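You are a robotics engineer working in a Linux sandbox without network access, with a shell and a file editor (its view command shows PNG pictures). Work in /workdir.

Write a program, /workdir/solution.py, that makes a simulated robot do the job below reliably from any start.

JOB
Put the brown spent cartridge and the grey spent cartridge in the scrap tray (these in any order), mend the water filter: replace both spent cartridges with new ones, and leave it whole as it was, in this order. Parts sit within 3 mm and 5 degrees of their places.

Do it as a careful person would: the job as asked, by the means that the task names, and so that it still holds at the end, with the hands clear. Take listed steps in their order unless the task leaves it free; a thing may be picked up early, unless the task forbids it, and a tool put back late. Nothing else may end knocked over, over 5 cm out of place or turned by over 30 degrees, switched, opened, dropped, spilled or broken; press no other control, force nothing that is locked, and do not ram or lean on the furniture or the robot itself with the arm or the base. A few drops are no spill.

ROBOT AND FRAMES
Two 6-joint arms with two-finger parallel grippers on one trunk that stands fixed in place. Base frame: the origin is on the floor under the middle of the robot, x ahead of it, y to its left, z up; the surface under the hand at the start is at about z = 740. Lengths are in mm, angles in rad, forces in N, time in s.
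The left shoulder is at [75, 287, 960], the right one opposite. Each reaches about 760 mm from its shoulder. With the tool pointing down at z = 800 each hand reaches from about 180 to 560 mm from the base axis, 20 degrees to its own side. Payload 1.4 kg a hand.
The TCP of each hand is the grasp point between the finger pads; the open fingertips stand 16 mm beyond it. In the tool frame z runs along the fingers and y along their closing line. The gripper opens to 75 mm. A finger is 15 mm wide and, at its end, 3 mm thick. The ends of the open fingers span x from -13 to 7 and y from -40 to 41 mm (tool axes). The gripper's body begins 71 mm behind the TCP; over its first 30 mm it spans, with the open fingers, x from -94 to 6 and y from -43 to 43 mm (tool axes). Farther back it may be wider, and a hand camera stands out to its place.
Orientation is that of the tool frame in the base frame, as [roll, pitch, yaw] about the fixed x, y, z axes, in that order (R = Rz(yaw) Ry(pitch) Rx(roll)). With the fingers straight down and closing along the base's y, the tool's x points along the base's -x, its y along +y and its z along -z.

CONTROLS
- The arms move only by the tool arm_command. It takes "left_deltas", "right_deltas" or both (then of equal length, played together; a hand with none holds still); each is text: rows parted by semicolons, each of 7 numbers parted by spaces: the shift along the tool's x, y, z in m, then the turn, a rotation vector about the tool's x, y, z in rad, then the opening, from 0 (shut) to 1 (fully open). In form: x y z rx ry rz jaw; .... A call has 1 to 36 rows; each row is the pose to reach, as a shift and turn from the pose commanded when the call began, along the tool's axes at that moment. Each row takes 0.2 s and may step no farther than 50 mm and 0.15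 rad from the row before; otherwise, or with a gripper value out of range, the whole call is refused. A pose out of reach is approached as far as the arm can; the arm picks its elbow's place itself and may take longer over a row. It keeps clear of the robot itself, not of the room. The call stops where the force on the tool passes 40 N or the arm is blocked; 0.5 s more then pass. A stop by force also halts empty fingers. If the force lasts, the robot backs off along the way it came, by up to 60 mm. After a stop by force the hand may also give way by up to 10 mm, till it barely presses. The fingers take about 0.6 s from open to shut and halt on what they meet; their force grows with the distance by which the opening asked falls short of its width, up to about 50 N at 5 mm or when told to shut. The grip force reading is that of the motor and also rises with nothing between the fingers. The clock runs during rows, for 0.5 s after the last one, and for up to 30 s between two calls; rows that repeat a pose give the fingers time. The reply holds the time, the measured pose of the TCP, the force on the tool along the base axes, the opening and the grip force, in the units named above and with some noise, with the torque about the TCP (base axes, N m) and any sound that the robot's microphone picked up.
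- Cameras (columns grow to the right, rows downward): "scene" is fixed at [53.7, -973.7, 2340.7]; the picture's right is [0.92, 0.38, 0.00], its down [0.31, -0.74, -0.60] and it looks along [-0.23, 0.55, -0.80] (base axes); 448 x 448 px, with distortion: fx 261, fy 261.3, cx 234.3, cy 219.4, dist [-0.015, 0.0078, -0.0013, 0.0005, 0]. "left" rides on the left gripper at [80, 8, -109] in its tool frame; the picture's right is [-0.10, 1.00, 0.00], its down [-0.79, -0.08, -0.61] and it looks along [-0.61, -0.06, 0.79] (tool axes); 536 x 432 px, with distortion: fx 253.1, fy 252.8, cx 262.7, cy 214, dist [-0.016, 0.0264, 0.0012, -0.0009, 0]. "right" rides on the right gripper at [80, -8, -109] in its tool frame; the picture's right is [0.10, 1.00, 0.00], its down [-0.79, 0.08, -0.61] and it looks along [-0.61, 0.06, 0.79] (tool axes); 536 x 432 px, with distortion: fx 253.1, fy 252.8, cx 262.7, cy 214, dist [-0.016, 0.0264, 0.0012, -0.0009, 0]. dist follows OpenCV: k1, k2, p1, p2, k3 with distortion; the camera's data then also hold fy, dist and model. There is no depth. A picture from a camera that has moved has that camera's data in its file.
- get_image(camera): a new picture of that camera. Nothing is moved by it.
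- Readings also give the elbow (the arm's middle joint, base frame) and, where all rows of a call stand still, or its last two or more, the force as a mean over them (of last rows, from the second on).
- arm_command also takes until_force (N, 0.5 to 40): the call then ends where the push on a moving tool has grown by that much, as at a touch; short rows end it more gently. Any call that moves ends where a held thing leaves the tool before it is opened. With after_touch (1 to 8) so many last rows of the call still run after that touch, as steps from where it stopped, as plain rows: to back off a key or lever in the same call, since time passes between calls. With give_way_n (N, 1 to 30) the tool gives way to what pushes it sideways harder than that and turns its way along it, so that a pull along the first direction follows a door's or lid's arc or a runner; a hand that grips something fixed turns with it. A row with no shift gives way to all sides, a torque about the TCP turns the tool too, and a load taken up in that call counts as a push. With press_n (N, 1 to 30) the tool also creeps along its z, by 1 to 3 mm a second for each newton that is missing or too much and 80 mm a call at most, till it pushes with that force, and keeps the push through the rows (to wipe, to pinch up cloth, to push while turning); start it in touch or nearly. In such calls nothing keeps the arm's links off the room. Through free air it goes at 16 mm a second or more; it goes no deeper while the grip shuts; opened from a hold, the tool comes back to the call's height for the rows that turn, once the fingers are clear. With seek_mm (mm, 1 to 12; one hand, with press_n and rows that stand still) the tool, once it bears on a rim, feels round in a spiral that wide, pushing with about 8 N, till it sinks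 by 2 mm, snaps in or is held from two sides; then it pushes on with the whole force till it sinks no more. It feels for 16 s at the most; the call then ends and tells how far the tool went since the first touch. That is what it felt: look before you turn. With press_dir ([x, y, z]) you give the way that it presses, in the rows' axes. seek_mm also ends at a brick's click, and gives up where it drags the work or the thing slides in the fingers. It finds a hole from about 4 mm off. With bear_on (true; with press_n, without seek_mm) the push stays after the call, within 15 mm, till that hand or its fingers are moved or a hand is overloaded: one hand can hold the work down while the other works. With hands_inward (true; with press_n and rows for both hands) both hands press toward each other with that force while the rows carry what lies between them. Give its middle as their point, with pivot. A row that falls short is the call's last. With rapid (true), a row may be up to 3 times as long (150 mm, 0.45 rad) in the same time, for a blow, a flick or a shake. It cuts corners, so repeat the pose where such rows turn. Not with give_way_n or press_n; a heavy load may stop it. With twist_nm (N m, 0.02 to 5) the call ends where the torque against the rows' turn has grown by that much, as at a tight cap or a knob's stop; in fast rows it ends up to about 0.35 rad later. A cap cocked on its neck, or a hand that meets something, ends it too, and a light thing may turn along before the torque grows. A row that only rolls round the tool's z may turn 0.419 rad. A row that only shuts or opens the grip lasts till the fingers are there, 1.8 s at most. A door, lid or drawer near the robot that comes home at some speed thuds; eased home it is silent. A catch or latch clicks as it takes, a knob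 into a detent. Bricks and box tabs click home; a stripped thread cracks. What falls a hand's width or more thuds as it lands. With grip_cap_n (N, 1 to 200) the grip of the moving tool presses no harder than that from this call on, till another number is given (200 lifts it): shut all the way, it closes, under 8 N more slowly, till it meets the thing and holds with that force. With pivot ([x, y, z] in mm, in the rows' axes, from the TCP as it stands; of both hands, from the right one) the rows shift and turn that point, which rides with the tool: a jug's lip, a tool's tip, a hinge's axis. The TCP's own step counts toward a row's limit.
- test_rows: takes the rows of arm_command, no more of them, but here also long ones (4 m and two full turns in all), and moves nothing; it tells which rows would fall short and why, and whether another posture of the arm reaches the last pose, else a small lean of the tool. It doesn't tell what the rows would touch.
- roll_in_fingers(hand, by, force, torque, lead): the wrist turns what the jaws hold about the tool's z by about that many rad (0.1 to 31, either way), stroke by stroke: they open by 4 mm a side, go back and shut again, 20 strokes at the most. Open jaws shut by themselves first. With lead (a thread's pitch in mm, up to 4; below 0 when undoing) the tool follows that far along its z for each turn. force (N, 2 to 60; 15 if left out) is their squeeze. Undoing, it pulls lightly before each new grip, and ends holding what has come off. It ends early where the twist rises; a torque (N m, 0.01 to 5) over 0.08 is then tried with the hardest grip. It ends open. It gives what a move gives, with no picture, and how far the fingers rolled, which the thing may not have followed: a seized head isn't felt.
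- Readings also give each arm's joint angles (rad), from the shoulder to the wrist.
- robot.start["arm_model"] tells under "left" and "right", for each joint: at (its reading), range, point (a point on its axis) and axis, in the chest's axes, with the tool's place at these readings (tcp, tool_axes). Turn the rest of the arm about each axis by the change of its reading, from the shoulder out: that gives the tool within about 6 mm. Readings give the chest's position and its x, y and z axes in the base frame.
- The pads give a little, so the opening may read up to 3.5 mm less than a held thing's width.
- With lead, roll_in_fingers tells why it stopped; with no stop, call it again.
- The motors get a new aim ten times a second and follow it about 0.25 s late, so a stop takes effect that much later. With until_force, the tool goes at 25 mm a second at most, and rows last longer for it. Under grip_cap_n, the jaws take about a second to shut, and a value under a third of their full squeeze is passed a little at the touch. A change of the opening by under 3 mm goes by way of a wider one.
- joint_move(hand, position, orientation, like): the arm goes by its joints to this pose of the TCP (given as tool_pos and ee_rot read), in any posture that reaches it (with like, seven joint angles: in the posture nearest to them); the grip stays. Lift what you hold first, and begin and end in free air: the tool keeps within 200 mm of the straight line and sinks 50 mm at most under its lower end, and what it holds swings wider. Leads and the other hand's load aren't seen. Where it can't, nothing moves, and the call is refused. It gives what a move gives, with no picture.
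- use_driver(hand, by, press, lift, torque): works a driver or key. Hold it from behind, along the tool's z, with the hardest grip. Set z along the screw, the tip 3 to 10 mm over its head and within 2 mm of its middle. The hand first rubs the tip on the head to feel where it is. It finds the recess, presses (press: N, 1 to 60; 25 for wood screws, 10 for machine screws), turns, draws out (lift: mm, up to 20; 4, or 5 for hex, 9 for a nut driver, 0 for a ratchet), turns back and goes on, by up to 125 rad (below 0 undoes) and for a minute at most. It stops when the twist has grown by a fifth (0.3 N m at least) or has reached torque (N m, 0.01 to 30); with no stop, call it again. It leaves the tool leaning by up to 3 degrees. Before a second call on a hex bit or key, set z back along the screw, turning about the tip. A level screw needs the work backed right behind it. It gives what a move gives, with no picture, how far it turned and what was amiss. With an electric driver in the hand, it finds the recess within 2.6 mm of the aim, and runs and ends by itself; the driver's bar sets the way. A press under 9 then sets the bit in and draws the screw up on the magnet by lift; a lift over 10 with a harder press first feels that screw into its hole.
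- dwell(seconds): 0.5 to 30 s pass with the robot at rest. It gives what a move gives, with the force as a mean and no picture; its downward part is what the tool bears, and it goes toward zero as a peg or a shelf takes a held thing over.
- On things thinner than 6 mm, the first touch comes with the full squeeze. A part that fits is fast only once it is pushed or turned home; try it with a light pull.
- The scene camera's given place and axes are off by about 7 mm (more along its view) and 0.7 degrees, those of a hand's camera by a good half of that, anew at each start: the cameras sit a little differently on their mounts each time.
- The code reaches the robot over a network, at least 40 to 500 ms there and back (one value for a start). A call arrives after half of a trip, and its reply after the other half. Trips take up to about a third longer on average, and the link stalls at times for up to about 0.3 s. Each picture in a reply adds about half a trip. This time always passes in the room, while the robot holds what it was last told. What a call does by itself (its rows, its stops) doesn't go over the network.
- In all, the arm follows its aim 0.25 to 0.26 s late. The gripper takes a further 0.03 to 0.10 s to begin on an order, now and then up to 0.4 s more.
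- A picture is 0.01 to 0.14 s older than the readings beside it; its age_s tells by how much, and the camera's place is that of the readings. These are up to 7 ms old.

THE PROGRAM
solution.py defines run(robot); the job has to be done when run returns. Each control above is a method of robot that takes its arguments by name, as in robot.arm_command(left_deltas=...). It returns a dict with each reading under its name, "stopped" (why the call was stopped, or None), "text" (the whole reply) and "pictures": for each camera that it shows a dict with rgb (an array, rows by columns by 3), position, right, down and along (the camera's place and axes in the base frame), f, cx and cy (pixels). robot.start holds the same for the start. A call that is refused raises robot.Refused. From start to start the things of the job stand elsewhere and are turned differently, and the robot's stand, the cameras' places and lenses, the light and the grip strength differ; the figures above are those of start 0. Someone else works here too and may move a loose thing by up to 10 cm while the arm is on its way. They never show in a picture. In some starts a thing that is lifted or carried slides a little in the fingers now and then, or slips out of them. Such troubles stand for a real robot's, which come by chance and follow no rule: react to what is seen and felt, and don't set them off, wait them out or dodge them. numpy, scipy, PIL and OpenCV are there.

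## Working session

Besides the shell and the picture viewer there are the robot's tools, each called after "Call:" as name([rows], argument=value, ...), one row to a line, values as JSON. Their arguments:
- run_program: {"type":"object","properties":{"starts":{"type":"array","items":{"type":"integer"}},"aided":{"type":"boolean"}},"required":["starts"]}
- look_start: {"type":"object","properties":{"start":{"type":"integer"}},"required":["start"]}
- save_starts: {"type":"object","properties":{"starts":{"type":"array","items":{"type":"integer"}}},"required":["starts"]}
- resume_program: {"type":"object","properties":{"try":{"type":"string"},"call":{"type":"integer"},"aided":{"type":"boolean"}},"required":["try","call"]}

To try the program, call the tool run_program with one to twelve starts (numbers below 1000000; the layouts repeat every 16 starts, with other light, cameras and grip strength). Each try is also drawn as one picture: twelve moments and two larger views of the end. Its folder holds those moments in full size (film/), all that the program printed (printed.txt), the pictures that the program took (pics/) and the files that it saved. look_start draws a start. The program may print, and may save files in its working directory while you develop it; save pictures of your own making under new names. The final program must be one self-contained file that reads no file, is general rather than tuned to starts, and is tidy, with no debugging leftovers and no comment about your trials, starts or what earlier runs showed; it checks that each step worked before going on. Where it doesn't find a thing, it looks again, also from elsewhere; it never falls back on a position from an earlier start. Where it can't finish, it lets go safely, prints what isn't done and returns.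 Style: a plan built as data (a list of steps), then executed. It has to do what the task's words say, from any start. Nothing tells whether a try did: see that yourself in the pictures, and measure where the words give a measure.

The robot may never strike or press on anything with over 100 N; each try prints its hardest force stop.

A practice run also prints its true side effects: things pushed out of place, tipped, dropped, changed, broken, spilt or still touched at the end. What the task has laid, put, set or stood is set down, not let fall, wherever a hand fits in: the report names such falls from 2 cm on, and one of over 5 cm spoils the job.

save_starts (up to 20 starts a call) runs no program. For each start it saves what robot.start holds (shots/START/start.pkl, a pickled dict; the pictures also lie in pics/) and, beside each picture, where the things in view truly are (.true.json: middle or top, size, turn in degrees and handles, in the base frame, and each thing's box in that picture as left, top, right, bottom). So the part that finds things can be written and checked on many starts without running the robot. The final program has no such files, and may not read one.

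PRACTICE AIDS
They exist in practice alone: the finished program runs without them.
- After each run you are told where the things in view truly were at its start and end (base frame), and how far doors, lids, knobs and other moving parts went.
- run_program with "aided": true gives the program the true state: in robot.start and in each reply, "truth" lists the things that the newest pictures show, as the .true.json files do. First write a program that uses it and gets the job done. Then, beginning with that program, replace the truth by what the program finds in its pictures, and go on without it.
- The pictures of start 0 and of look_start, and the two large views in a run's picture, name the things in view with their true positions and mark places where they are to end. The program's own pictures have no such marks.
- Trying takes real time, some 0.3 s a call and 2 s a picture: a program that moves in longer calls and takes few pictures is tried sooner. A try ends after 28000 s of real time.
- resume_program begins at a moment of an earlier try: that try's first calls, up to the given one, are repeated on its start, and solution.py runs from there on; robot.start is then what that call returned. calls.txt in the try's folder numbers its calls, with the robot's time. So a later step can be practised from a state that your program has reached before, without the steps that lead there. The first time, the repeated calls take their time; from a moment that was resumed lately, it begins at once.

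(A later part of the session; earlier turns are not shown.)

View /tmp/m_112.png

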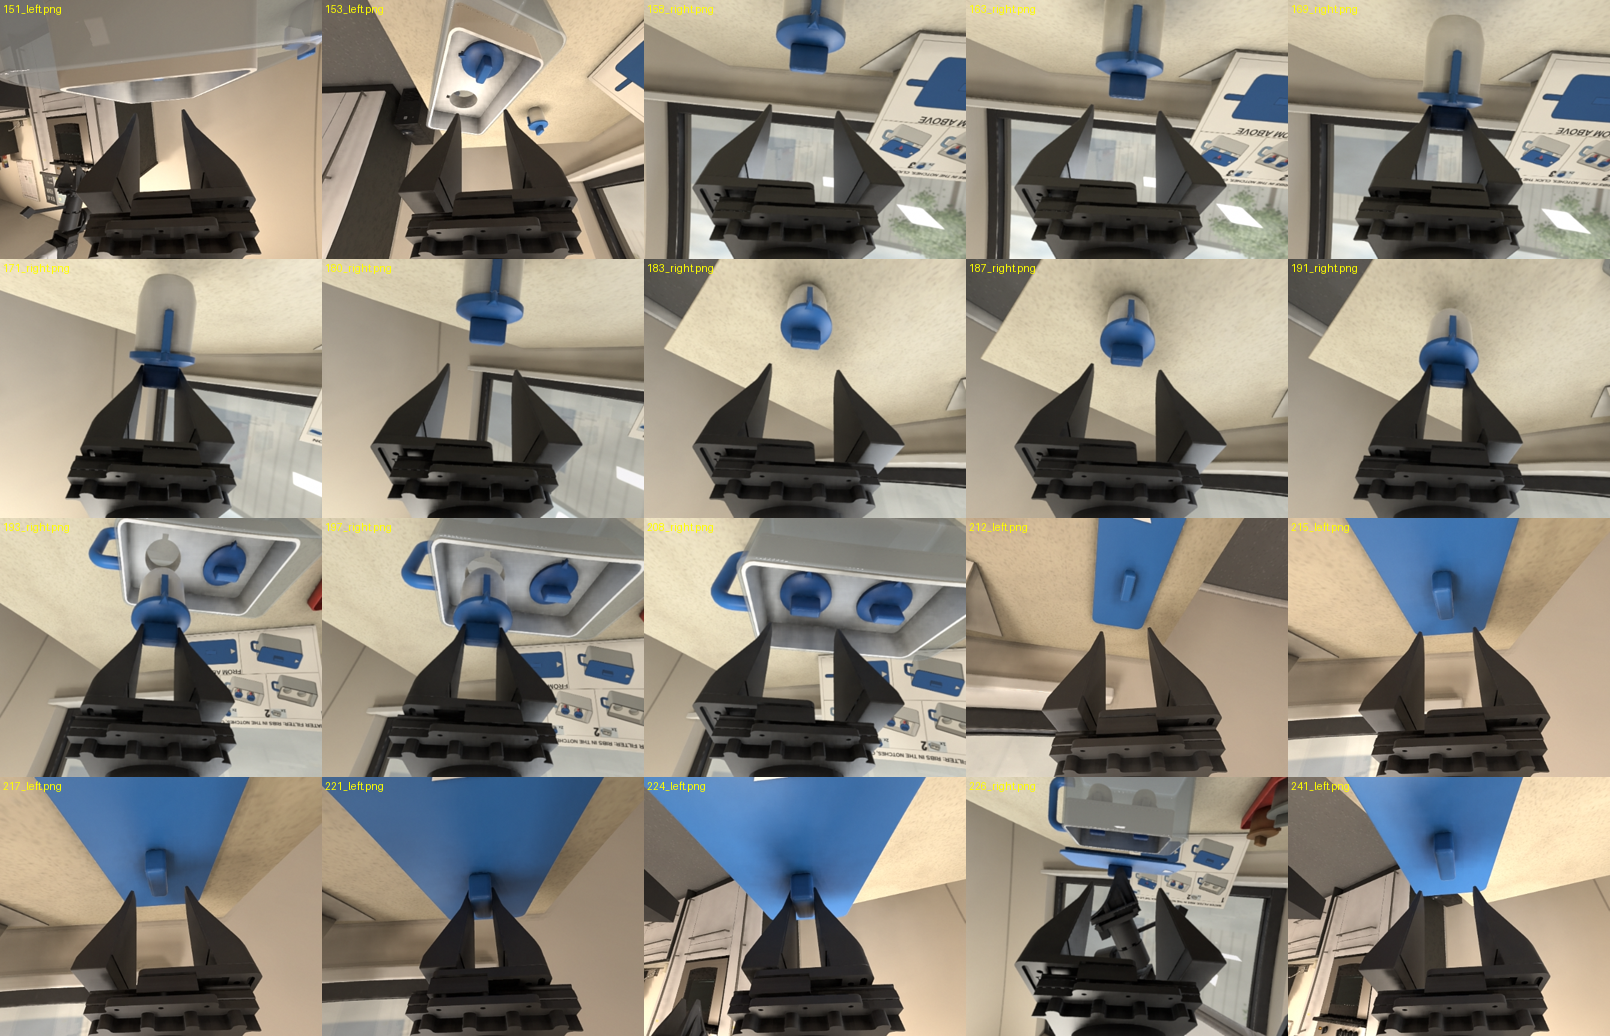

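View /tmp/m_114.png

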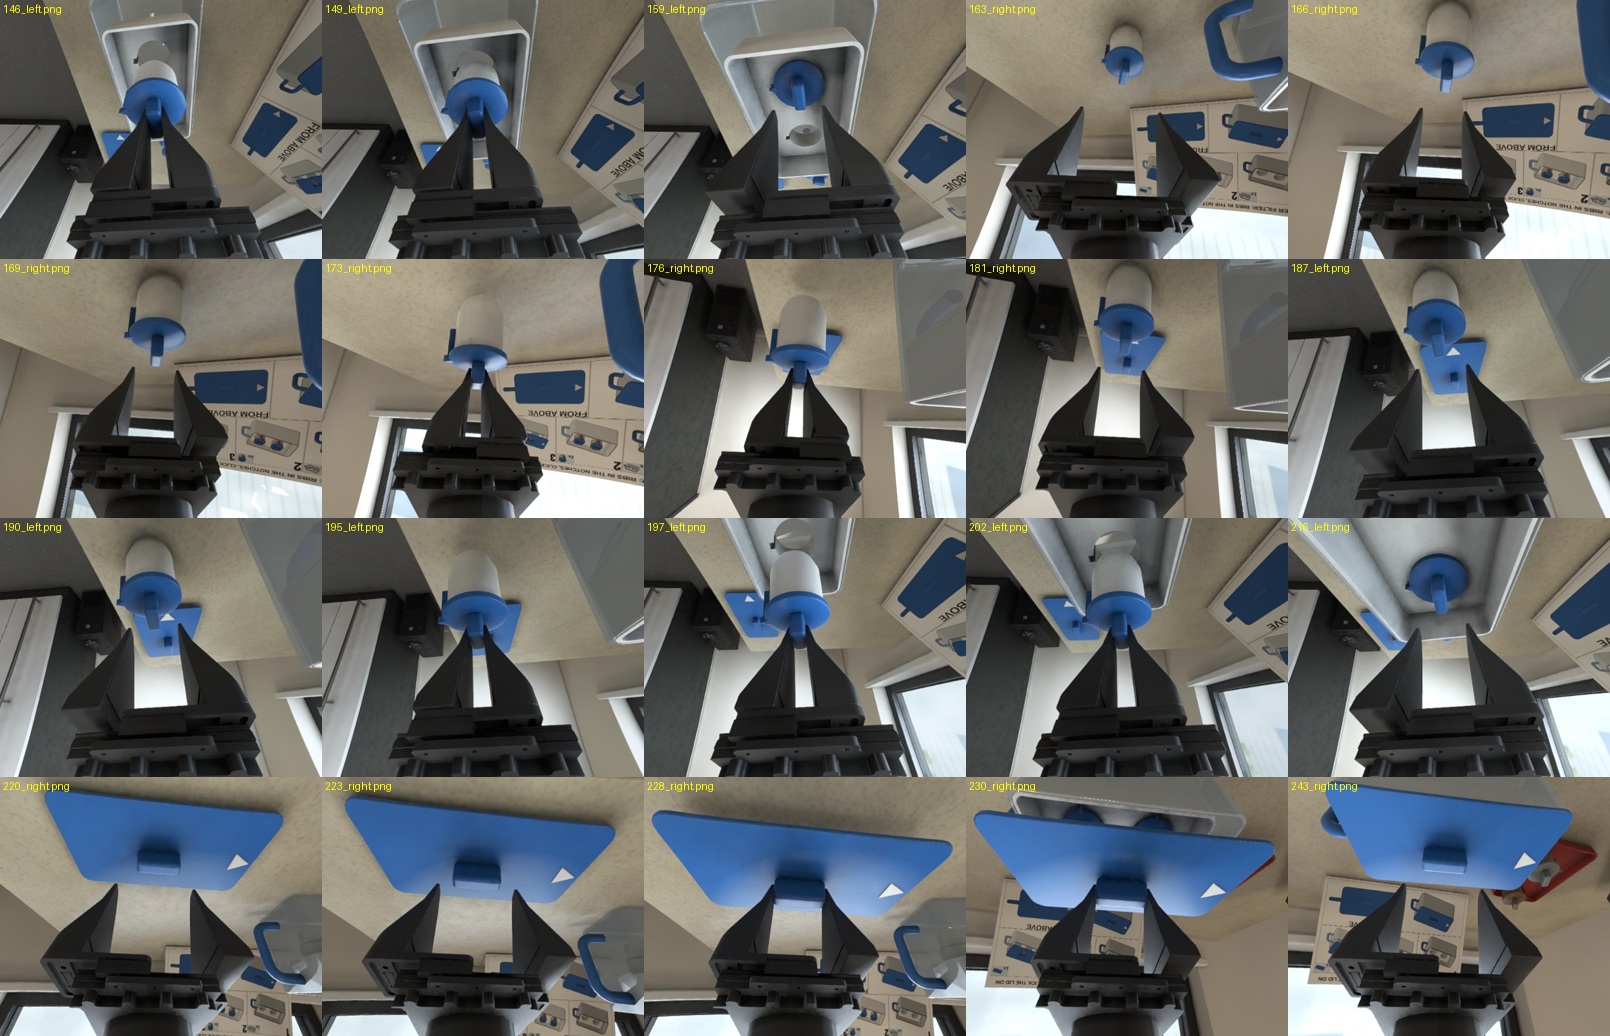

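View /tmp/m_115.png

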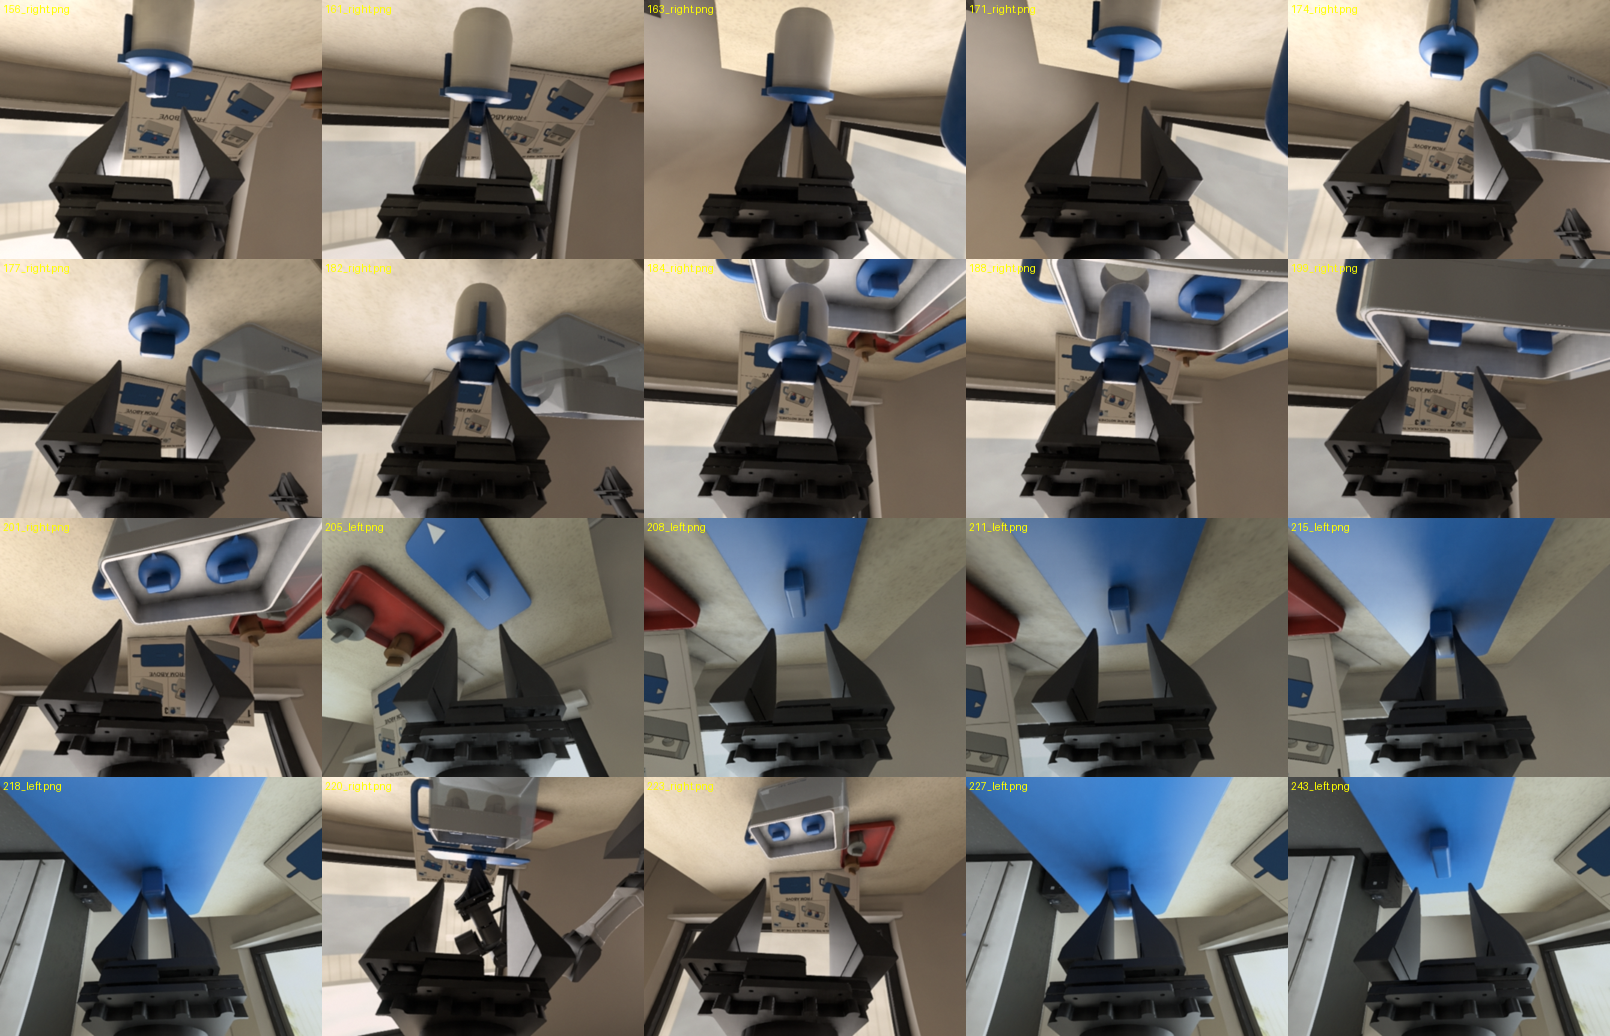

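View /tmp/m_117.png

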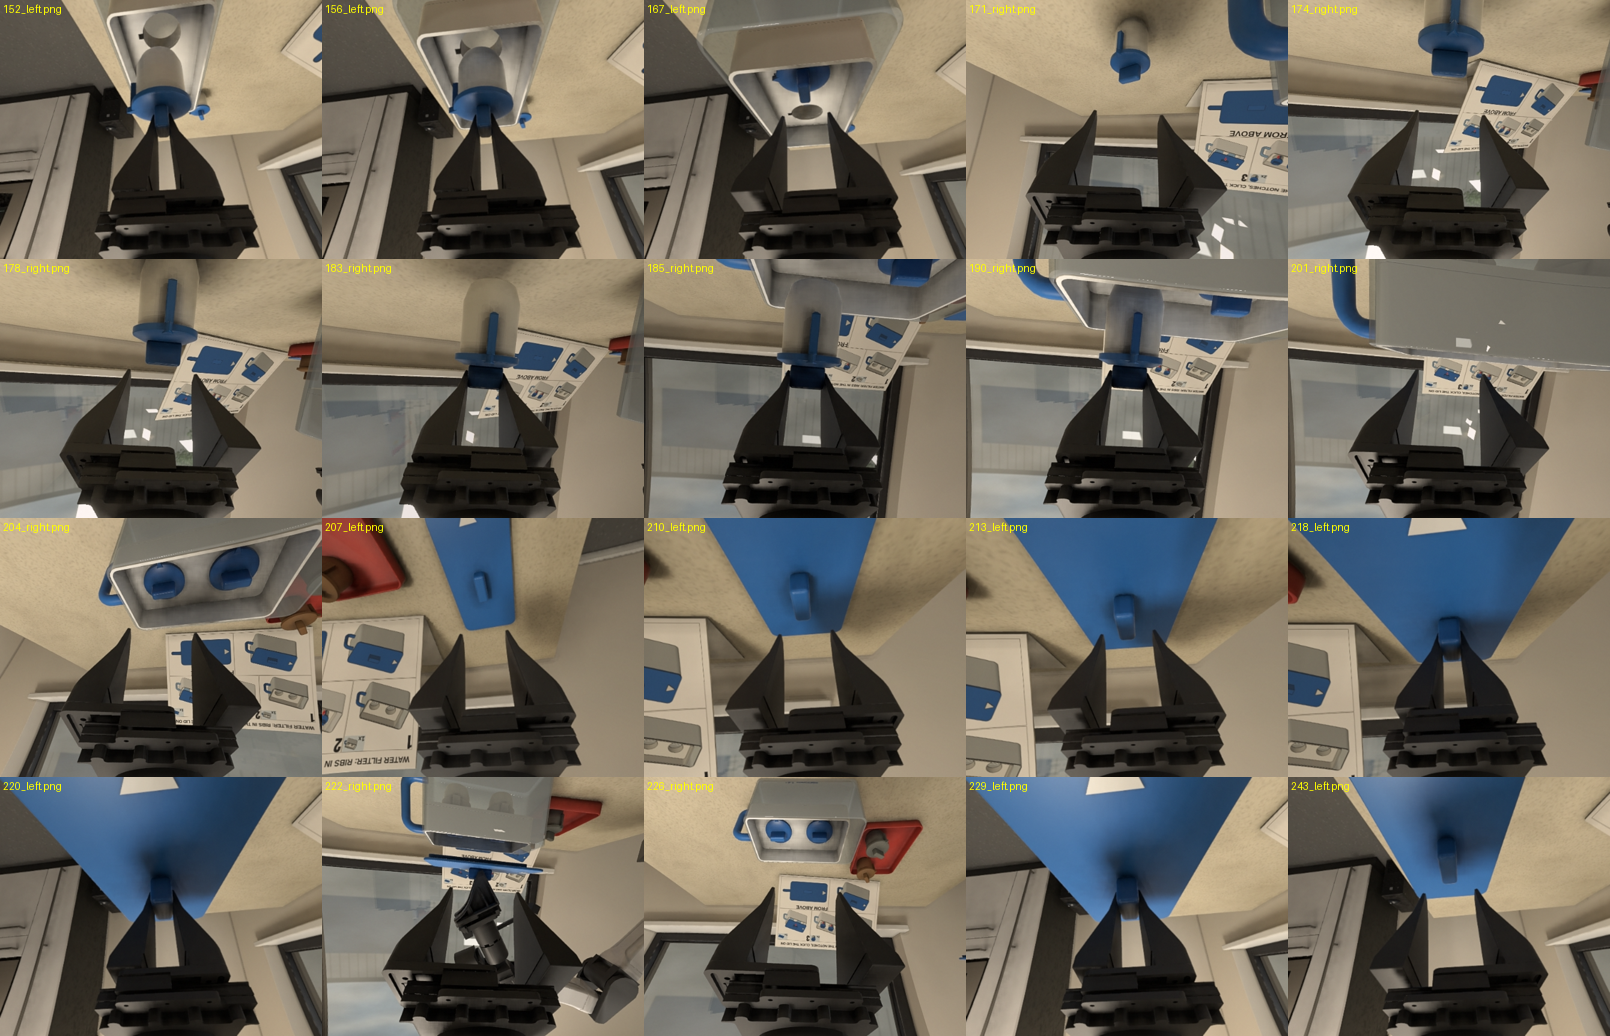

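View /tmp/m_119.png

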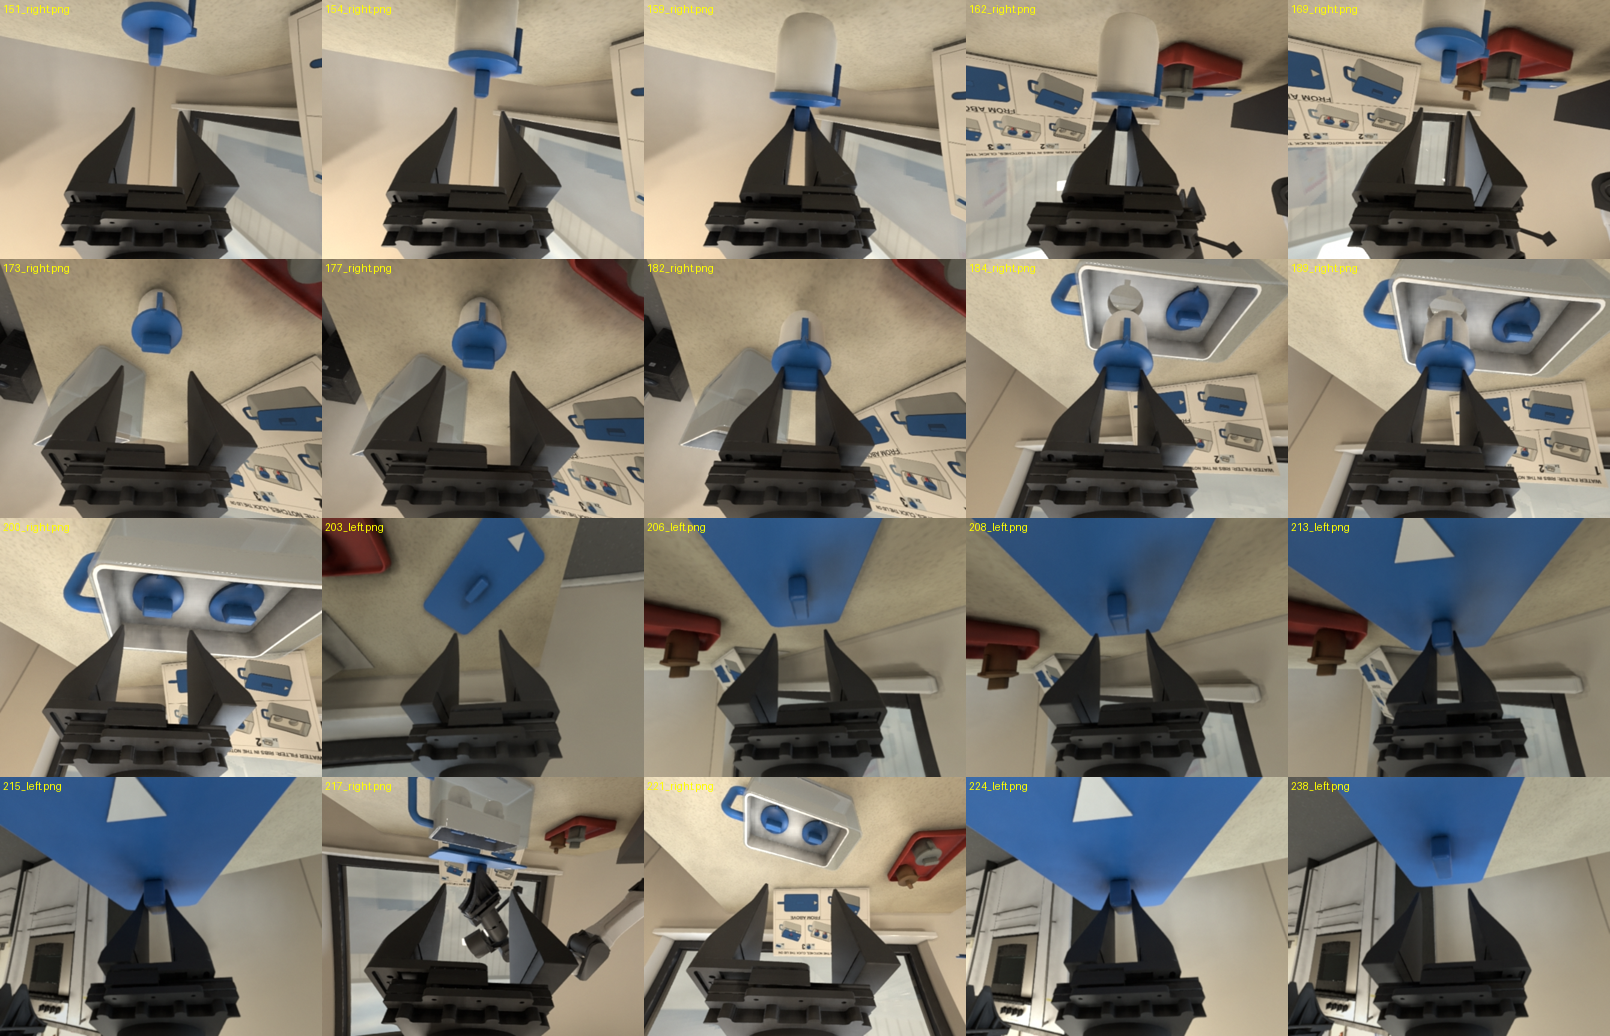

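View /tmp/m_123.png

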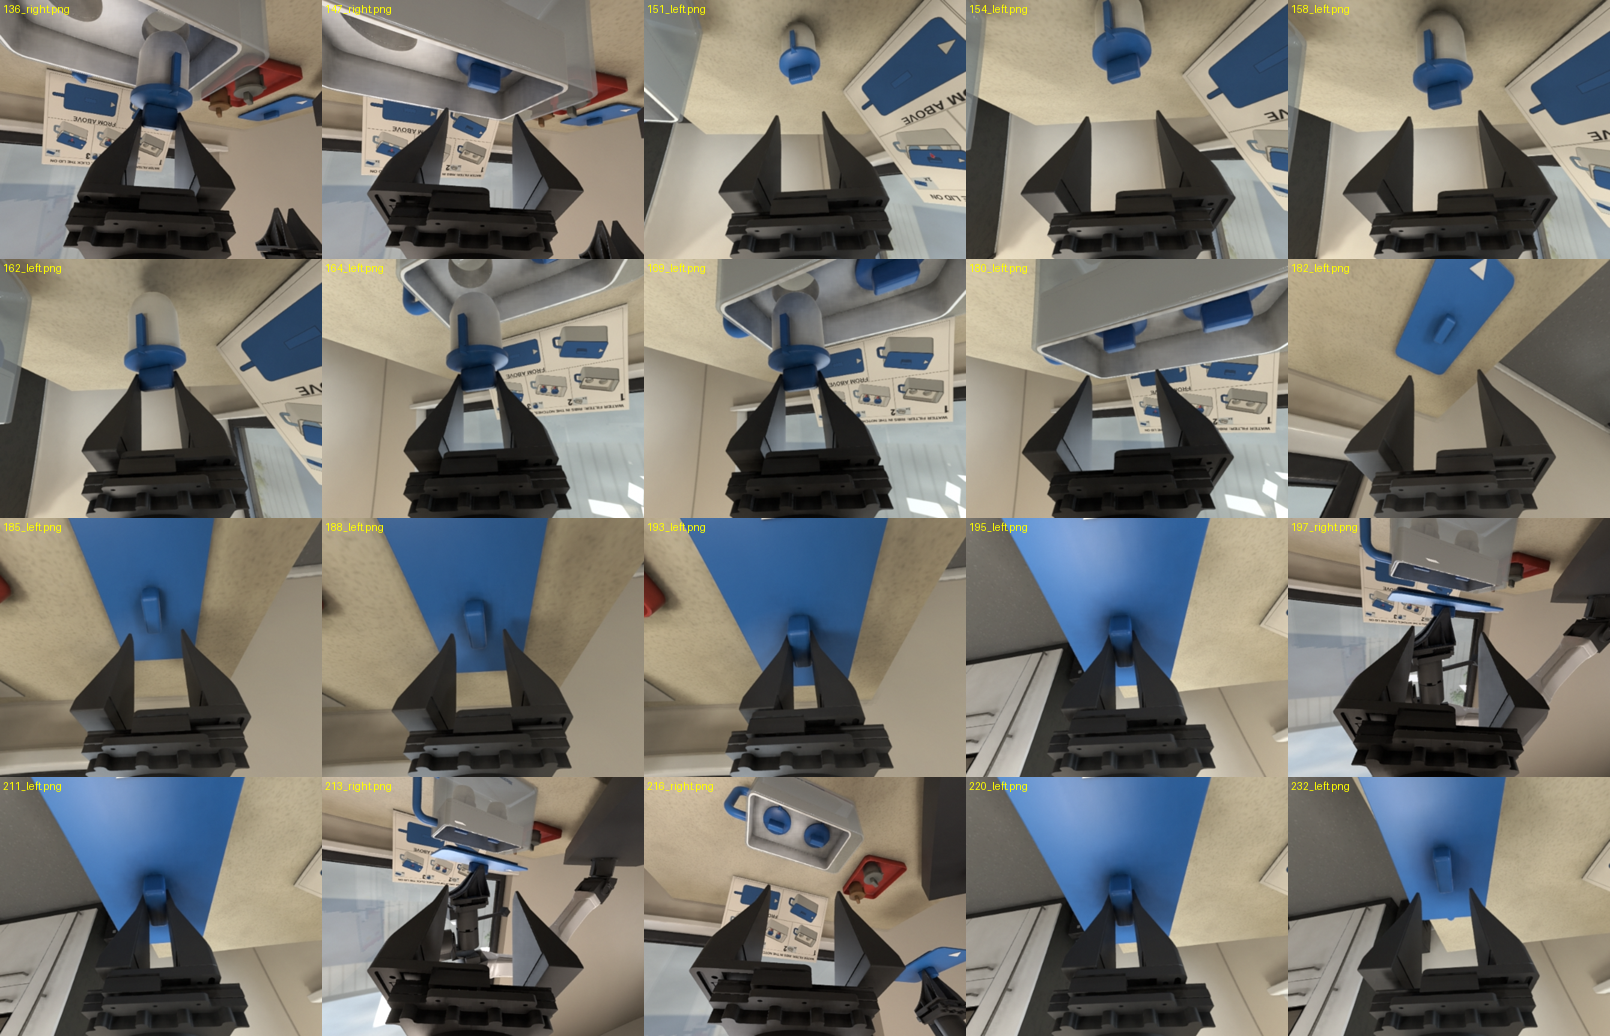

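Call:
run_program(starts=[124,125,126,127,140,141,142,143,150,155,161,163])

```text
start 124: the program ran to its end; ended at 466 s after 218 calls; force stops 0; side effects: none; picture: runs/050_start124/film.png
truly, at the start (base frame, mm): spent cartridge middle [440.0, -181.0, 828.0], turned -89.0 degrees; scrap tray top [575.0, 240.0, 744.0], turned -90.0 degrees; filter jug middle [443.0, -237.0, 811.0], turned -89.0 degrees; new cartridge middle [627.0, 77.0, 783.0], turned 176.0 degrees; new cartridge middle [542.0, -34.0, 783.0], turned -89.0 degrees; jug lid middle [443.0, -213.0, 894.0], turned -89.0 degrees; scrap tray middle [575.0, 240.0, 755.0], turned -90.0 degrees
truly, at the end (base frame, mm): spent cartridge middle [626.0, 205.0, 787.0], turned -60.0 degrees; scrap tray top [575.0, 240.0, 744.0], turned -90.0 degrees; spent cartridge middle [521.0, 204.0, 787.0], turned -60.0 degrees; filter jug middle [444.0, -237.0, 811.0], turned -90.0 degrees; new cartridge middle [442.0, -270.0, 828.0], turned -90.0 degrees; new cartridge middle [441.0, -180.0, 828.0], turned -89.0 degrees; jug lid middle [444.0, -212.0, 894.0], turned -90.0 degrees
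Done: take the lid off
Done: scrap the front spent cartridge
Done: scrap the rear spent cartridge
Done: seat a new cartridge in the front socket
Trouble: the second new cartridge has moved
Done: seat a new cartridge in the rear socket
Done: click the lid on

start 125: the program ran to its end; ended at 412 s after 200 calls; force stops 0; side effects: none; picture: runs/050_start125/film.png
truly, at the start (base frame, mm): scrap tray top [308.0, 294.0, 744.0], turned -45.0 degrees; filter jug middle [412.0, -32.0, 811.0], turned -19.0 degrees; new cartridge middle [464.0, 173.0, 783.0], turned 33.0 degrees; new cartridge middle [714.0, -30.0, 783.0], turned -120.0 degrees; jug lid middle [389.0, -23.0, 894.0], turned -19.0 degrees; scrap tray middle [308.0, 294.0, 755.0], turned -45.0 degrees; leaflet middle [657.0, 269.0, 873.0], turned -43.0 degrees
truly, at the end (base frame, mm): spent cartridge middle [366.0, 305.0, 787.0], turned -91.0 degrees; spent cartridge middle [298.0, 234.0, 787.0], turned 60.0 degrees; filter jug middle [413.0, -32.0, 811.0], turned -19.0 degrees; new cartridge middle [358.0, -16.0, 828.0], turned -20.0 degrees; new cartridge middle [443.0, -45.0, 828.0], turned -19.0 degrees; jug lid middle [389.0, -24.0, 894.0], turned -19.0 degrees; scrap tray middle [308.0, 294.0, 755.0], turned -45.0 degrees
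Done: take the lid off
Done: scrap the front spent cartridge
Done: scrap the rear spent cartridge
Done: seat a new cartridge in the front socket
Done: seat a new cartridge in the rear socket
Done: click the lid on

start 126: the program ran to its end; ended at 403 s after 202 calls; force stops 0; side effects: none; picture: runs/050_start126/film.png
truly, at the start (base frame, mm): spent cartridge middle [414.0, -40.0, 828.0], turned -61.0 degrees; scrap tray top [308.0, 293.0, 744.0], turned -45.0 degrees; spent cartridge middle [458.0, -118.0, 828.0], turned -61.0 degrees; filter jug middle [444.0, -88.0, 811.0], turned -61.0 degrees; new cartridge middle [253.0, 59.0, 783.0], turned 163.0 degrees; new cartridge middle [698.0, -163.0, 783.0], turned -2.0 degrees; jug lid middle [432.0, -67.0, 894.0], turned -61.0 degrees; scrap tray middle [308.0, 293.0, 755.0], turned -45.0 degrees; leaflet middle [679.0, 248.0, 873.0], turned -50.0 degrees
truly, at the end (base frame, mm): spent cartridge middle [366.0, 305.0, 787.0], turned -90.0 degrees; spent cartridge middle [294.0, 230.0, 787.0], turned -30.0 degrees; filter jug middle [445.0, -88.0, 811.0], turned -61.0 degrees; jug lid middle [432.0, -66.0, 894.0], turned -61.0 degrees; scrap tray middle [308.0, 293.0, 755.0], turned -45.0 degrees
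Done: take the lid off
Done: scrap the front spent cartridge
Done: scrap the rear spent cartridge
Done: seat a new cartridge in the front socket
Done: seat a new cartridge in the rear socket
Done: click the lid on

start 127: the program ran to its end; ended at 413 s after 204 calls; force stops 0; side effects: none; picture: runs/050_start127/film.png
truly, at the start (base frame, mm): spent cartridge middle [401.0, -52.0, 828.0], turned -52.0 degrees; scrap tray top [308.0, 294.0, 744.0], turned -45.0 degrees; spent cartridge middle [456.0, -123.0, 828.0], turned -52.0 degrees; filter jug middle [438.0, -96.0, 811.0], turned -52.0 degrees; new cartridge middle [280.0, 74.0, 783.0], turned -110.0 degrees; new cartridge middle [620.0, -60.0, 783.0], turned 42.0 degrees; jug lid middle [423.0, -76.0, 894.0], turned -52.0 degrees; scrap tray middle [308.0, 294.0, 755.0], turned -45.0 degrees
truly, at the end (base frame, mm): spent cartridge middle [369.0, 306.0, 787.0], turned -91.0 degrees; spent cartridge middle [299.0, 236.0, 787.0], turned 60.0 degrees; filter jug middle [438.0, -96.0, 811.0], turned -52.0 degrees; jug lid middle [423.0, -76.0, 894.0], turned -52.0 degrees; scrap tray middle [308.0, 294.0, 755.0], turned -45.0 degrees
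Done: take the lid off
Done: scrap the front spent cartridge
Done: scrap the rear spent cartridge
Done: seat a new cartridge in the front socket
Trouble: the second new cartridge has moved
Done: seat a new cartridge in the rear socket
Done: click the lid on

start 140: the program ran to its end; ended at 398 s after 210 calls; force stops 0; side effects: none; picture: runs/050_start140/film.png
truly, at the start (base frame, mm): spent cartridge middle [440.0, -181.0, 828.0], turned -89.0 degrees; scrap tray top [575.0, 240.0, 744.0], turned -90.0 degrees; filter jug middle [443.0, -237.0, 811.0], turned -89.0 degrees; new cartridge middle [627.0, 77.0, 783.0], turned 176.0 degrees; new cartridge middle [542.0, -34.0, 783.0], turned -89.0 degrees; jug lid middle [443.0, -213.0, 894.0], turned -89.0 degrees; scrap tray middle [575.0, 240.0, 755.0], turned -90.0 degrees
truly, at the end (base frame, mm): spent cartridge middle [524.0, 276.0, 787.0], turned -75.0 degrees; scrap tray top [575.0, 240.0, 744.0], turned -90.0 degrees; spent cartridge middle [554.0, 202.0, 787.0], turned -45.0 degrees; filter jug middle [443.0, -238.0, 811.0], turned -90.0 degrees; new cartridge middle [439.0, -181.0, 828.0], turned -89.0 degrees; new cartridge middle [441.0, -271.0, 828.0], turned -89.0 degrees; jug lid middle [443.0, -213.0, 894.0], turned -90.0 degrees
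Done: take the lid off
Done: scrap the front spent cartridge
Done: scrap the rear spent cartridge
Trouble: the first new cartridge has moved
Done: seat a new cartridge in the front socket
Done: seat a new cartridge in the rear socket
Done: click the lid on

start 141: the program ran to its end; ended at 431 s after 206 calls; force stops 0; side effects: none; picture: runs/050_start141/film.png
truly, at the start (base frame, mm): scrap tray top [308.0, 293.0, 744.0], turned -45.0 degrees; spent cartridge middle [443.0, -45.0, 828.0], turned -19.0 degrees; filter jug middle [412.0, -32.0, 811.0], turned -19.0 degrees; new cartridge middle [464.0, 173.0, 783.0], turned 33.0 degrees; new cartridge middle [714.0, -30.0, 783.0], turned -120.0 degrees; jug lid middle [389.0, -23.0, 894.0], turned -19.0 degrees; scrap tray middle [308.0, 293.0, 755.0], turned -45.0 degrees
truly, at the end (base frame, mm): spent cartridge middle [364.0, 306.0, 787.0], turned -90.0 degrees; scrap tray top [308.0, 293.0, 744.0], turned -45.0 degrees; spent cartridge middle [291.0, 233.0, 787.0], turned -105.0 degrees; filter jug middle [413.0, -32.0, 811.0], turned -19.0 degrees; new cartridge middle [358.0, -16.0, 828.0], turned -19.0 degrees; new cartridge middle [443.0, -46.0, 828.0], turned -19.0 degrees; jug lid middle [389.0, -23.0, 894.0], turned -19.0 degrees; scrap tray middle [308.0, 293.0, 755.0], turned -45.0 degrees
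Done: take the lid off
Done: scrap the front spent cartridge
Done: scrap the rear spent cartridge
Done: seat a new cartridge in the front socket
Done: seat a new cartridge in the rear socket
Done: click the lid on

start 142: the program ran to its end; ended at 444 s after 217 calls; force stops 0; side effects: none; picture: runs/050_start142/film.png
truly, at the start (base frame, mm): scrap tray top [308.0, 294.0, 744.0], turned -45.0 degrees; filter jug middle [444.0, -88.0, 811.0], turned -61.0 degrees; new cartridge middle [252.0, 60.0, 783.0], turned 163.0 degrees; new cartridge middle [698.0, -163.0, 783.0], turned -2.0 degrees; jug lid middle [432.0, -66.0, 894.0], turned -61.0 degrees; scrap tray middle [308.0, 294.0, 755.0], turned -45.0 degrees
truly, at the end (base frame, mm): spent cartridge middle [367.0, 306.0, 787.0], turned -90.0 degrees; filter jug middle [444.0, -88.0, 811.0], turned -60.0 degrees; jug lid middle [432.0, -66.0, 894.0], turned -61.0 degrees; scrap tray middle [308.0, 294.0, 755.0], turned -45.0 degrees
Done: take the lid off
Done: scrap the front spent cartridge
Done: scrap the rear spent cartridge
Done: seat a new cartridge in the front socket
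Done: seat a new cartridge in the rear socket
Done: click the lid on

start 143: the program ran to its end; ended at 435 s after 199 calls; force stops 0; side effects: none; picture: runs/050_start143/film.png
truly, at the start (base frame, mm): spent cartridge middle [401.0, -52.0, 828.0], turned -52.0 degrees; scrap tray top [308.0, 293.0, 744.0], turned -45.0 degrees; spent cartridge middle [456.0, -124.0, 828.0], turned -52.0 degrees; filter jug middle [438.0, -96.0, 811.0], turned -52.0 degrees; new cartridge middle [280.0, 74.0, 783.0], turned -110.0 degrees; new cartridge middle [620.0, -61.0, 783.0], turned 42.0 degrees; jug lid middle [423.0, -76.0, 894.0], turned -52.0 degrees; scrap tray middle [308.0, 293.0, 755.0], turned -45.0 degrees
truly, at the end (base frame, mm): spent cartridge middle [363.0, 304.0, 787.0], turned -90.0 degrees; scrap tray top [308.0, 293.0, 744.0], turned -45.0 degrees; spent cartridge middle [296.0, 234.0, 787.0], turned 60.0 degrees; filter jug middle [439.0, -96.0, 811.0], turned -52.0 degrees; jug lid middle [423.0, -76.0, 894.0], turned -52.0 degrees; scrap tray middle [308.0, 293.0, 755.0], turned -45.0 degrees
Done: take the lid off
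Done: scrap the front spent cartridge
Done: scrap the rear spent cartridge
Done: seat a new cartridge in the front socket
Done: seat a new cartridge in the rear socket
Done: click the lid on

start 150: the program ran to its end; ended at 431 s after 201 calls; force stops 0; side effects: none; picture: runs/050_start150/film.png
truly, at the start (base frame, mm): spent cartridge middle [489.0, -160.0, 828.0], turned -40.0 degrees; scrap tray top [378.0, 223.0, 744.0], turned -45.0 degrees; filter jug middle [534.0, -194.0, 811.0], turned -40.0 degrees; new cartridge middle [579.0, -35.0, 783.0], turned 130.0 degrees; new cartridge middle [473.0, 53.0, 783.0], turned 51.0 degrees; jug lid middle [515.0, -178.0, 894.0], turned -40.0 degrees; scrap tray middle [378.0, 223.0, 755.0], turned -45.0 degrees
truly, at the end (base frame, mm): spent cartridge middle [321.0, 214.0, 787.0], turned 45.0 degrees; spent cartridge middle [393.0, 190.0, 787.0], turned 45.0 degrees; filter jug middle [534.0, -194.0, 811.0], turned -40.0 degrees; new cartridge middle [558.0, -218.0, 828.0], turned -40.0 degrees; new cartridge middle [489.0, -161.0, 828.0], turned -40.0 degrees; jug lid middle [515.0, -179.0, 894.0], turned -40.0 degrees; scrap tray middle [378.0, 223.0, 755.0], turned -45.0 degrees
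Done: take the lid off
Done: scrap the front spent cartridge
Done: scrap the rear spent cartridge
Done: seat a new cartridge in the front socket
Done: seat a new cartridge in the rear socket
Done: click the lid on

start 155: the program ran to its end; ended at 365 s after 179 calls; force stops 0; side effects: none; picture: runs/050_start155/film.png
truly, at the start (base frame, mm): scrap tray top [308.0, 364.0, 744.0], turned -45.0 degrees; filter jug middle [405.0, 8.0, 811.0], turned -52.0 degrees; new cartridge middle [649.0, -81.0, 783.0], turned -72.0 degrees; new cartridge middle [583.0, 86.0, 783.0], turned -109.0 degrees; jug lid middle [390.0, 27.0, 894.0], turned -52.0 degrees; scrap tray middle [308.0, 364.0, 755.0], turned -45.0 degrees
truly, at the end (base frame, mm): spent cartridge middle [365.0, 377.0, 787.0], turned -91.0 degrees; spent cartridge middle [296.0, 306.0, 787.0], turned -91.0 degrees; filter jug middle [407.0, 5.0, 811.0], turned -52.0 degrees; jug lid middle [392.0, 25.0, 894.0], turned -52.0 degrees; scrap tray middle [308.0, 364.0, 755.0], turned -45.0 degrees
Done: take the lid off
Done: scrap the front spent cartridge
Done: scrap the rear spent cartridge
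Done: seat a new cartridge in the front socket
Done: seat a new cartridge in the rear socket
Done: click the lid on

start 161: the program ran to its end; ended at 467 s after 206 calls; force stops 0; side effects: none; picture: runs/050_start161/film.png
truly, at the start (base frame, mm): scrap tray top [718.0, 46.0, 744.0], turned -135.0 degrees; filter jug middle [416.0, 40.0, 811.0], turned -131.0 degrees; new cartridge middle [482.0, -89.0, 783.0], turned -77.0 degrees; new cartridge middle [446.0, -238.0, 783.0], turned 112.0 degrees; jug lid middle [432.0, 59.0, 894.0], turned -131.0 degrees
truly, at the end (base frame, mm): spent cartridge middle [656.0, 59.0, 787.0], turned -136.0 degrees; spent cartridge middle [727.0, 83.0, 787.0], turned -106.0 degrees; filter jug middle [414.0, 39.0, 811.0], turned -132.0 degrees; new cartridge middle [390.0, 17.0, 828.0], turned -131.0 degrees; new cartridge middle [450.0, 83.0, 828.0], turned -132.0 degrees; jug lid middle [431.0, 58.0, 894.0], turned -132.0 degrees
Done: take the lid off
Done: scrap the front spent cartridge
Done: scrap the rear spent cartridge
Done: seat a new cartridge in the front socket
Done: seat a new cartridge in the rear socket
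Done: click the lid on

start 163: the program ran to its end; ended at 383 s after 200 calls; force stops 0; side effects: none; picture: runs/050_start163/film.png
truly, at the start (base frame, mm): spent cartridge middle [427.0, -24.0, 828.0], turned -40.0 degrees; scrap tray top [449.0, 223.0, 744.0], turned -45.0 degrees; filter jug middle [473.0, -58.0, 811.0], turned -40.0 degrees; new cartridge middle [698.0, -92.0, 783.0], turned 38.0 degrees; new cartridge middle [539.0, 74.0, 783.0], turned -100.0 degrees; jug lid middle [454.0, -42.0, 894.0], turned -40.0 degrees; scrap tray middle [449.0, 223.0, 755.0], turned -45.0 degrees
truly, at the end (base frame, mm): spent cartridge middle [505.0, 237.0, 787.0], turned -90.0 degrees; spent cartridge middle [436.0, 164.0, 787.0], turned -74.0 degrees; filter jug middle [473.0, -58.0, 811.0], turned -40.0 degrees; jug lid middle [454.0, -42.0, 894.0], turned -40.0 degrees
Done: take the lid off
Done: scrap the front spent cartridge
Done: scrap the rear spent cartridge
Done: seat a new cartridge in the front socket
Done: seat a new cartridge in the rear socket
Done: click the lid on
```

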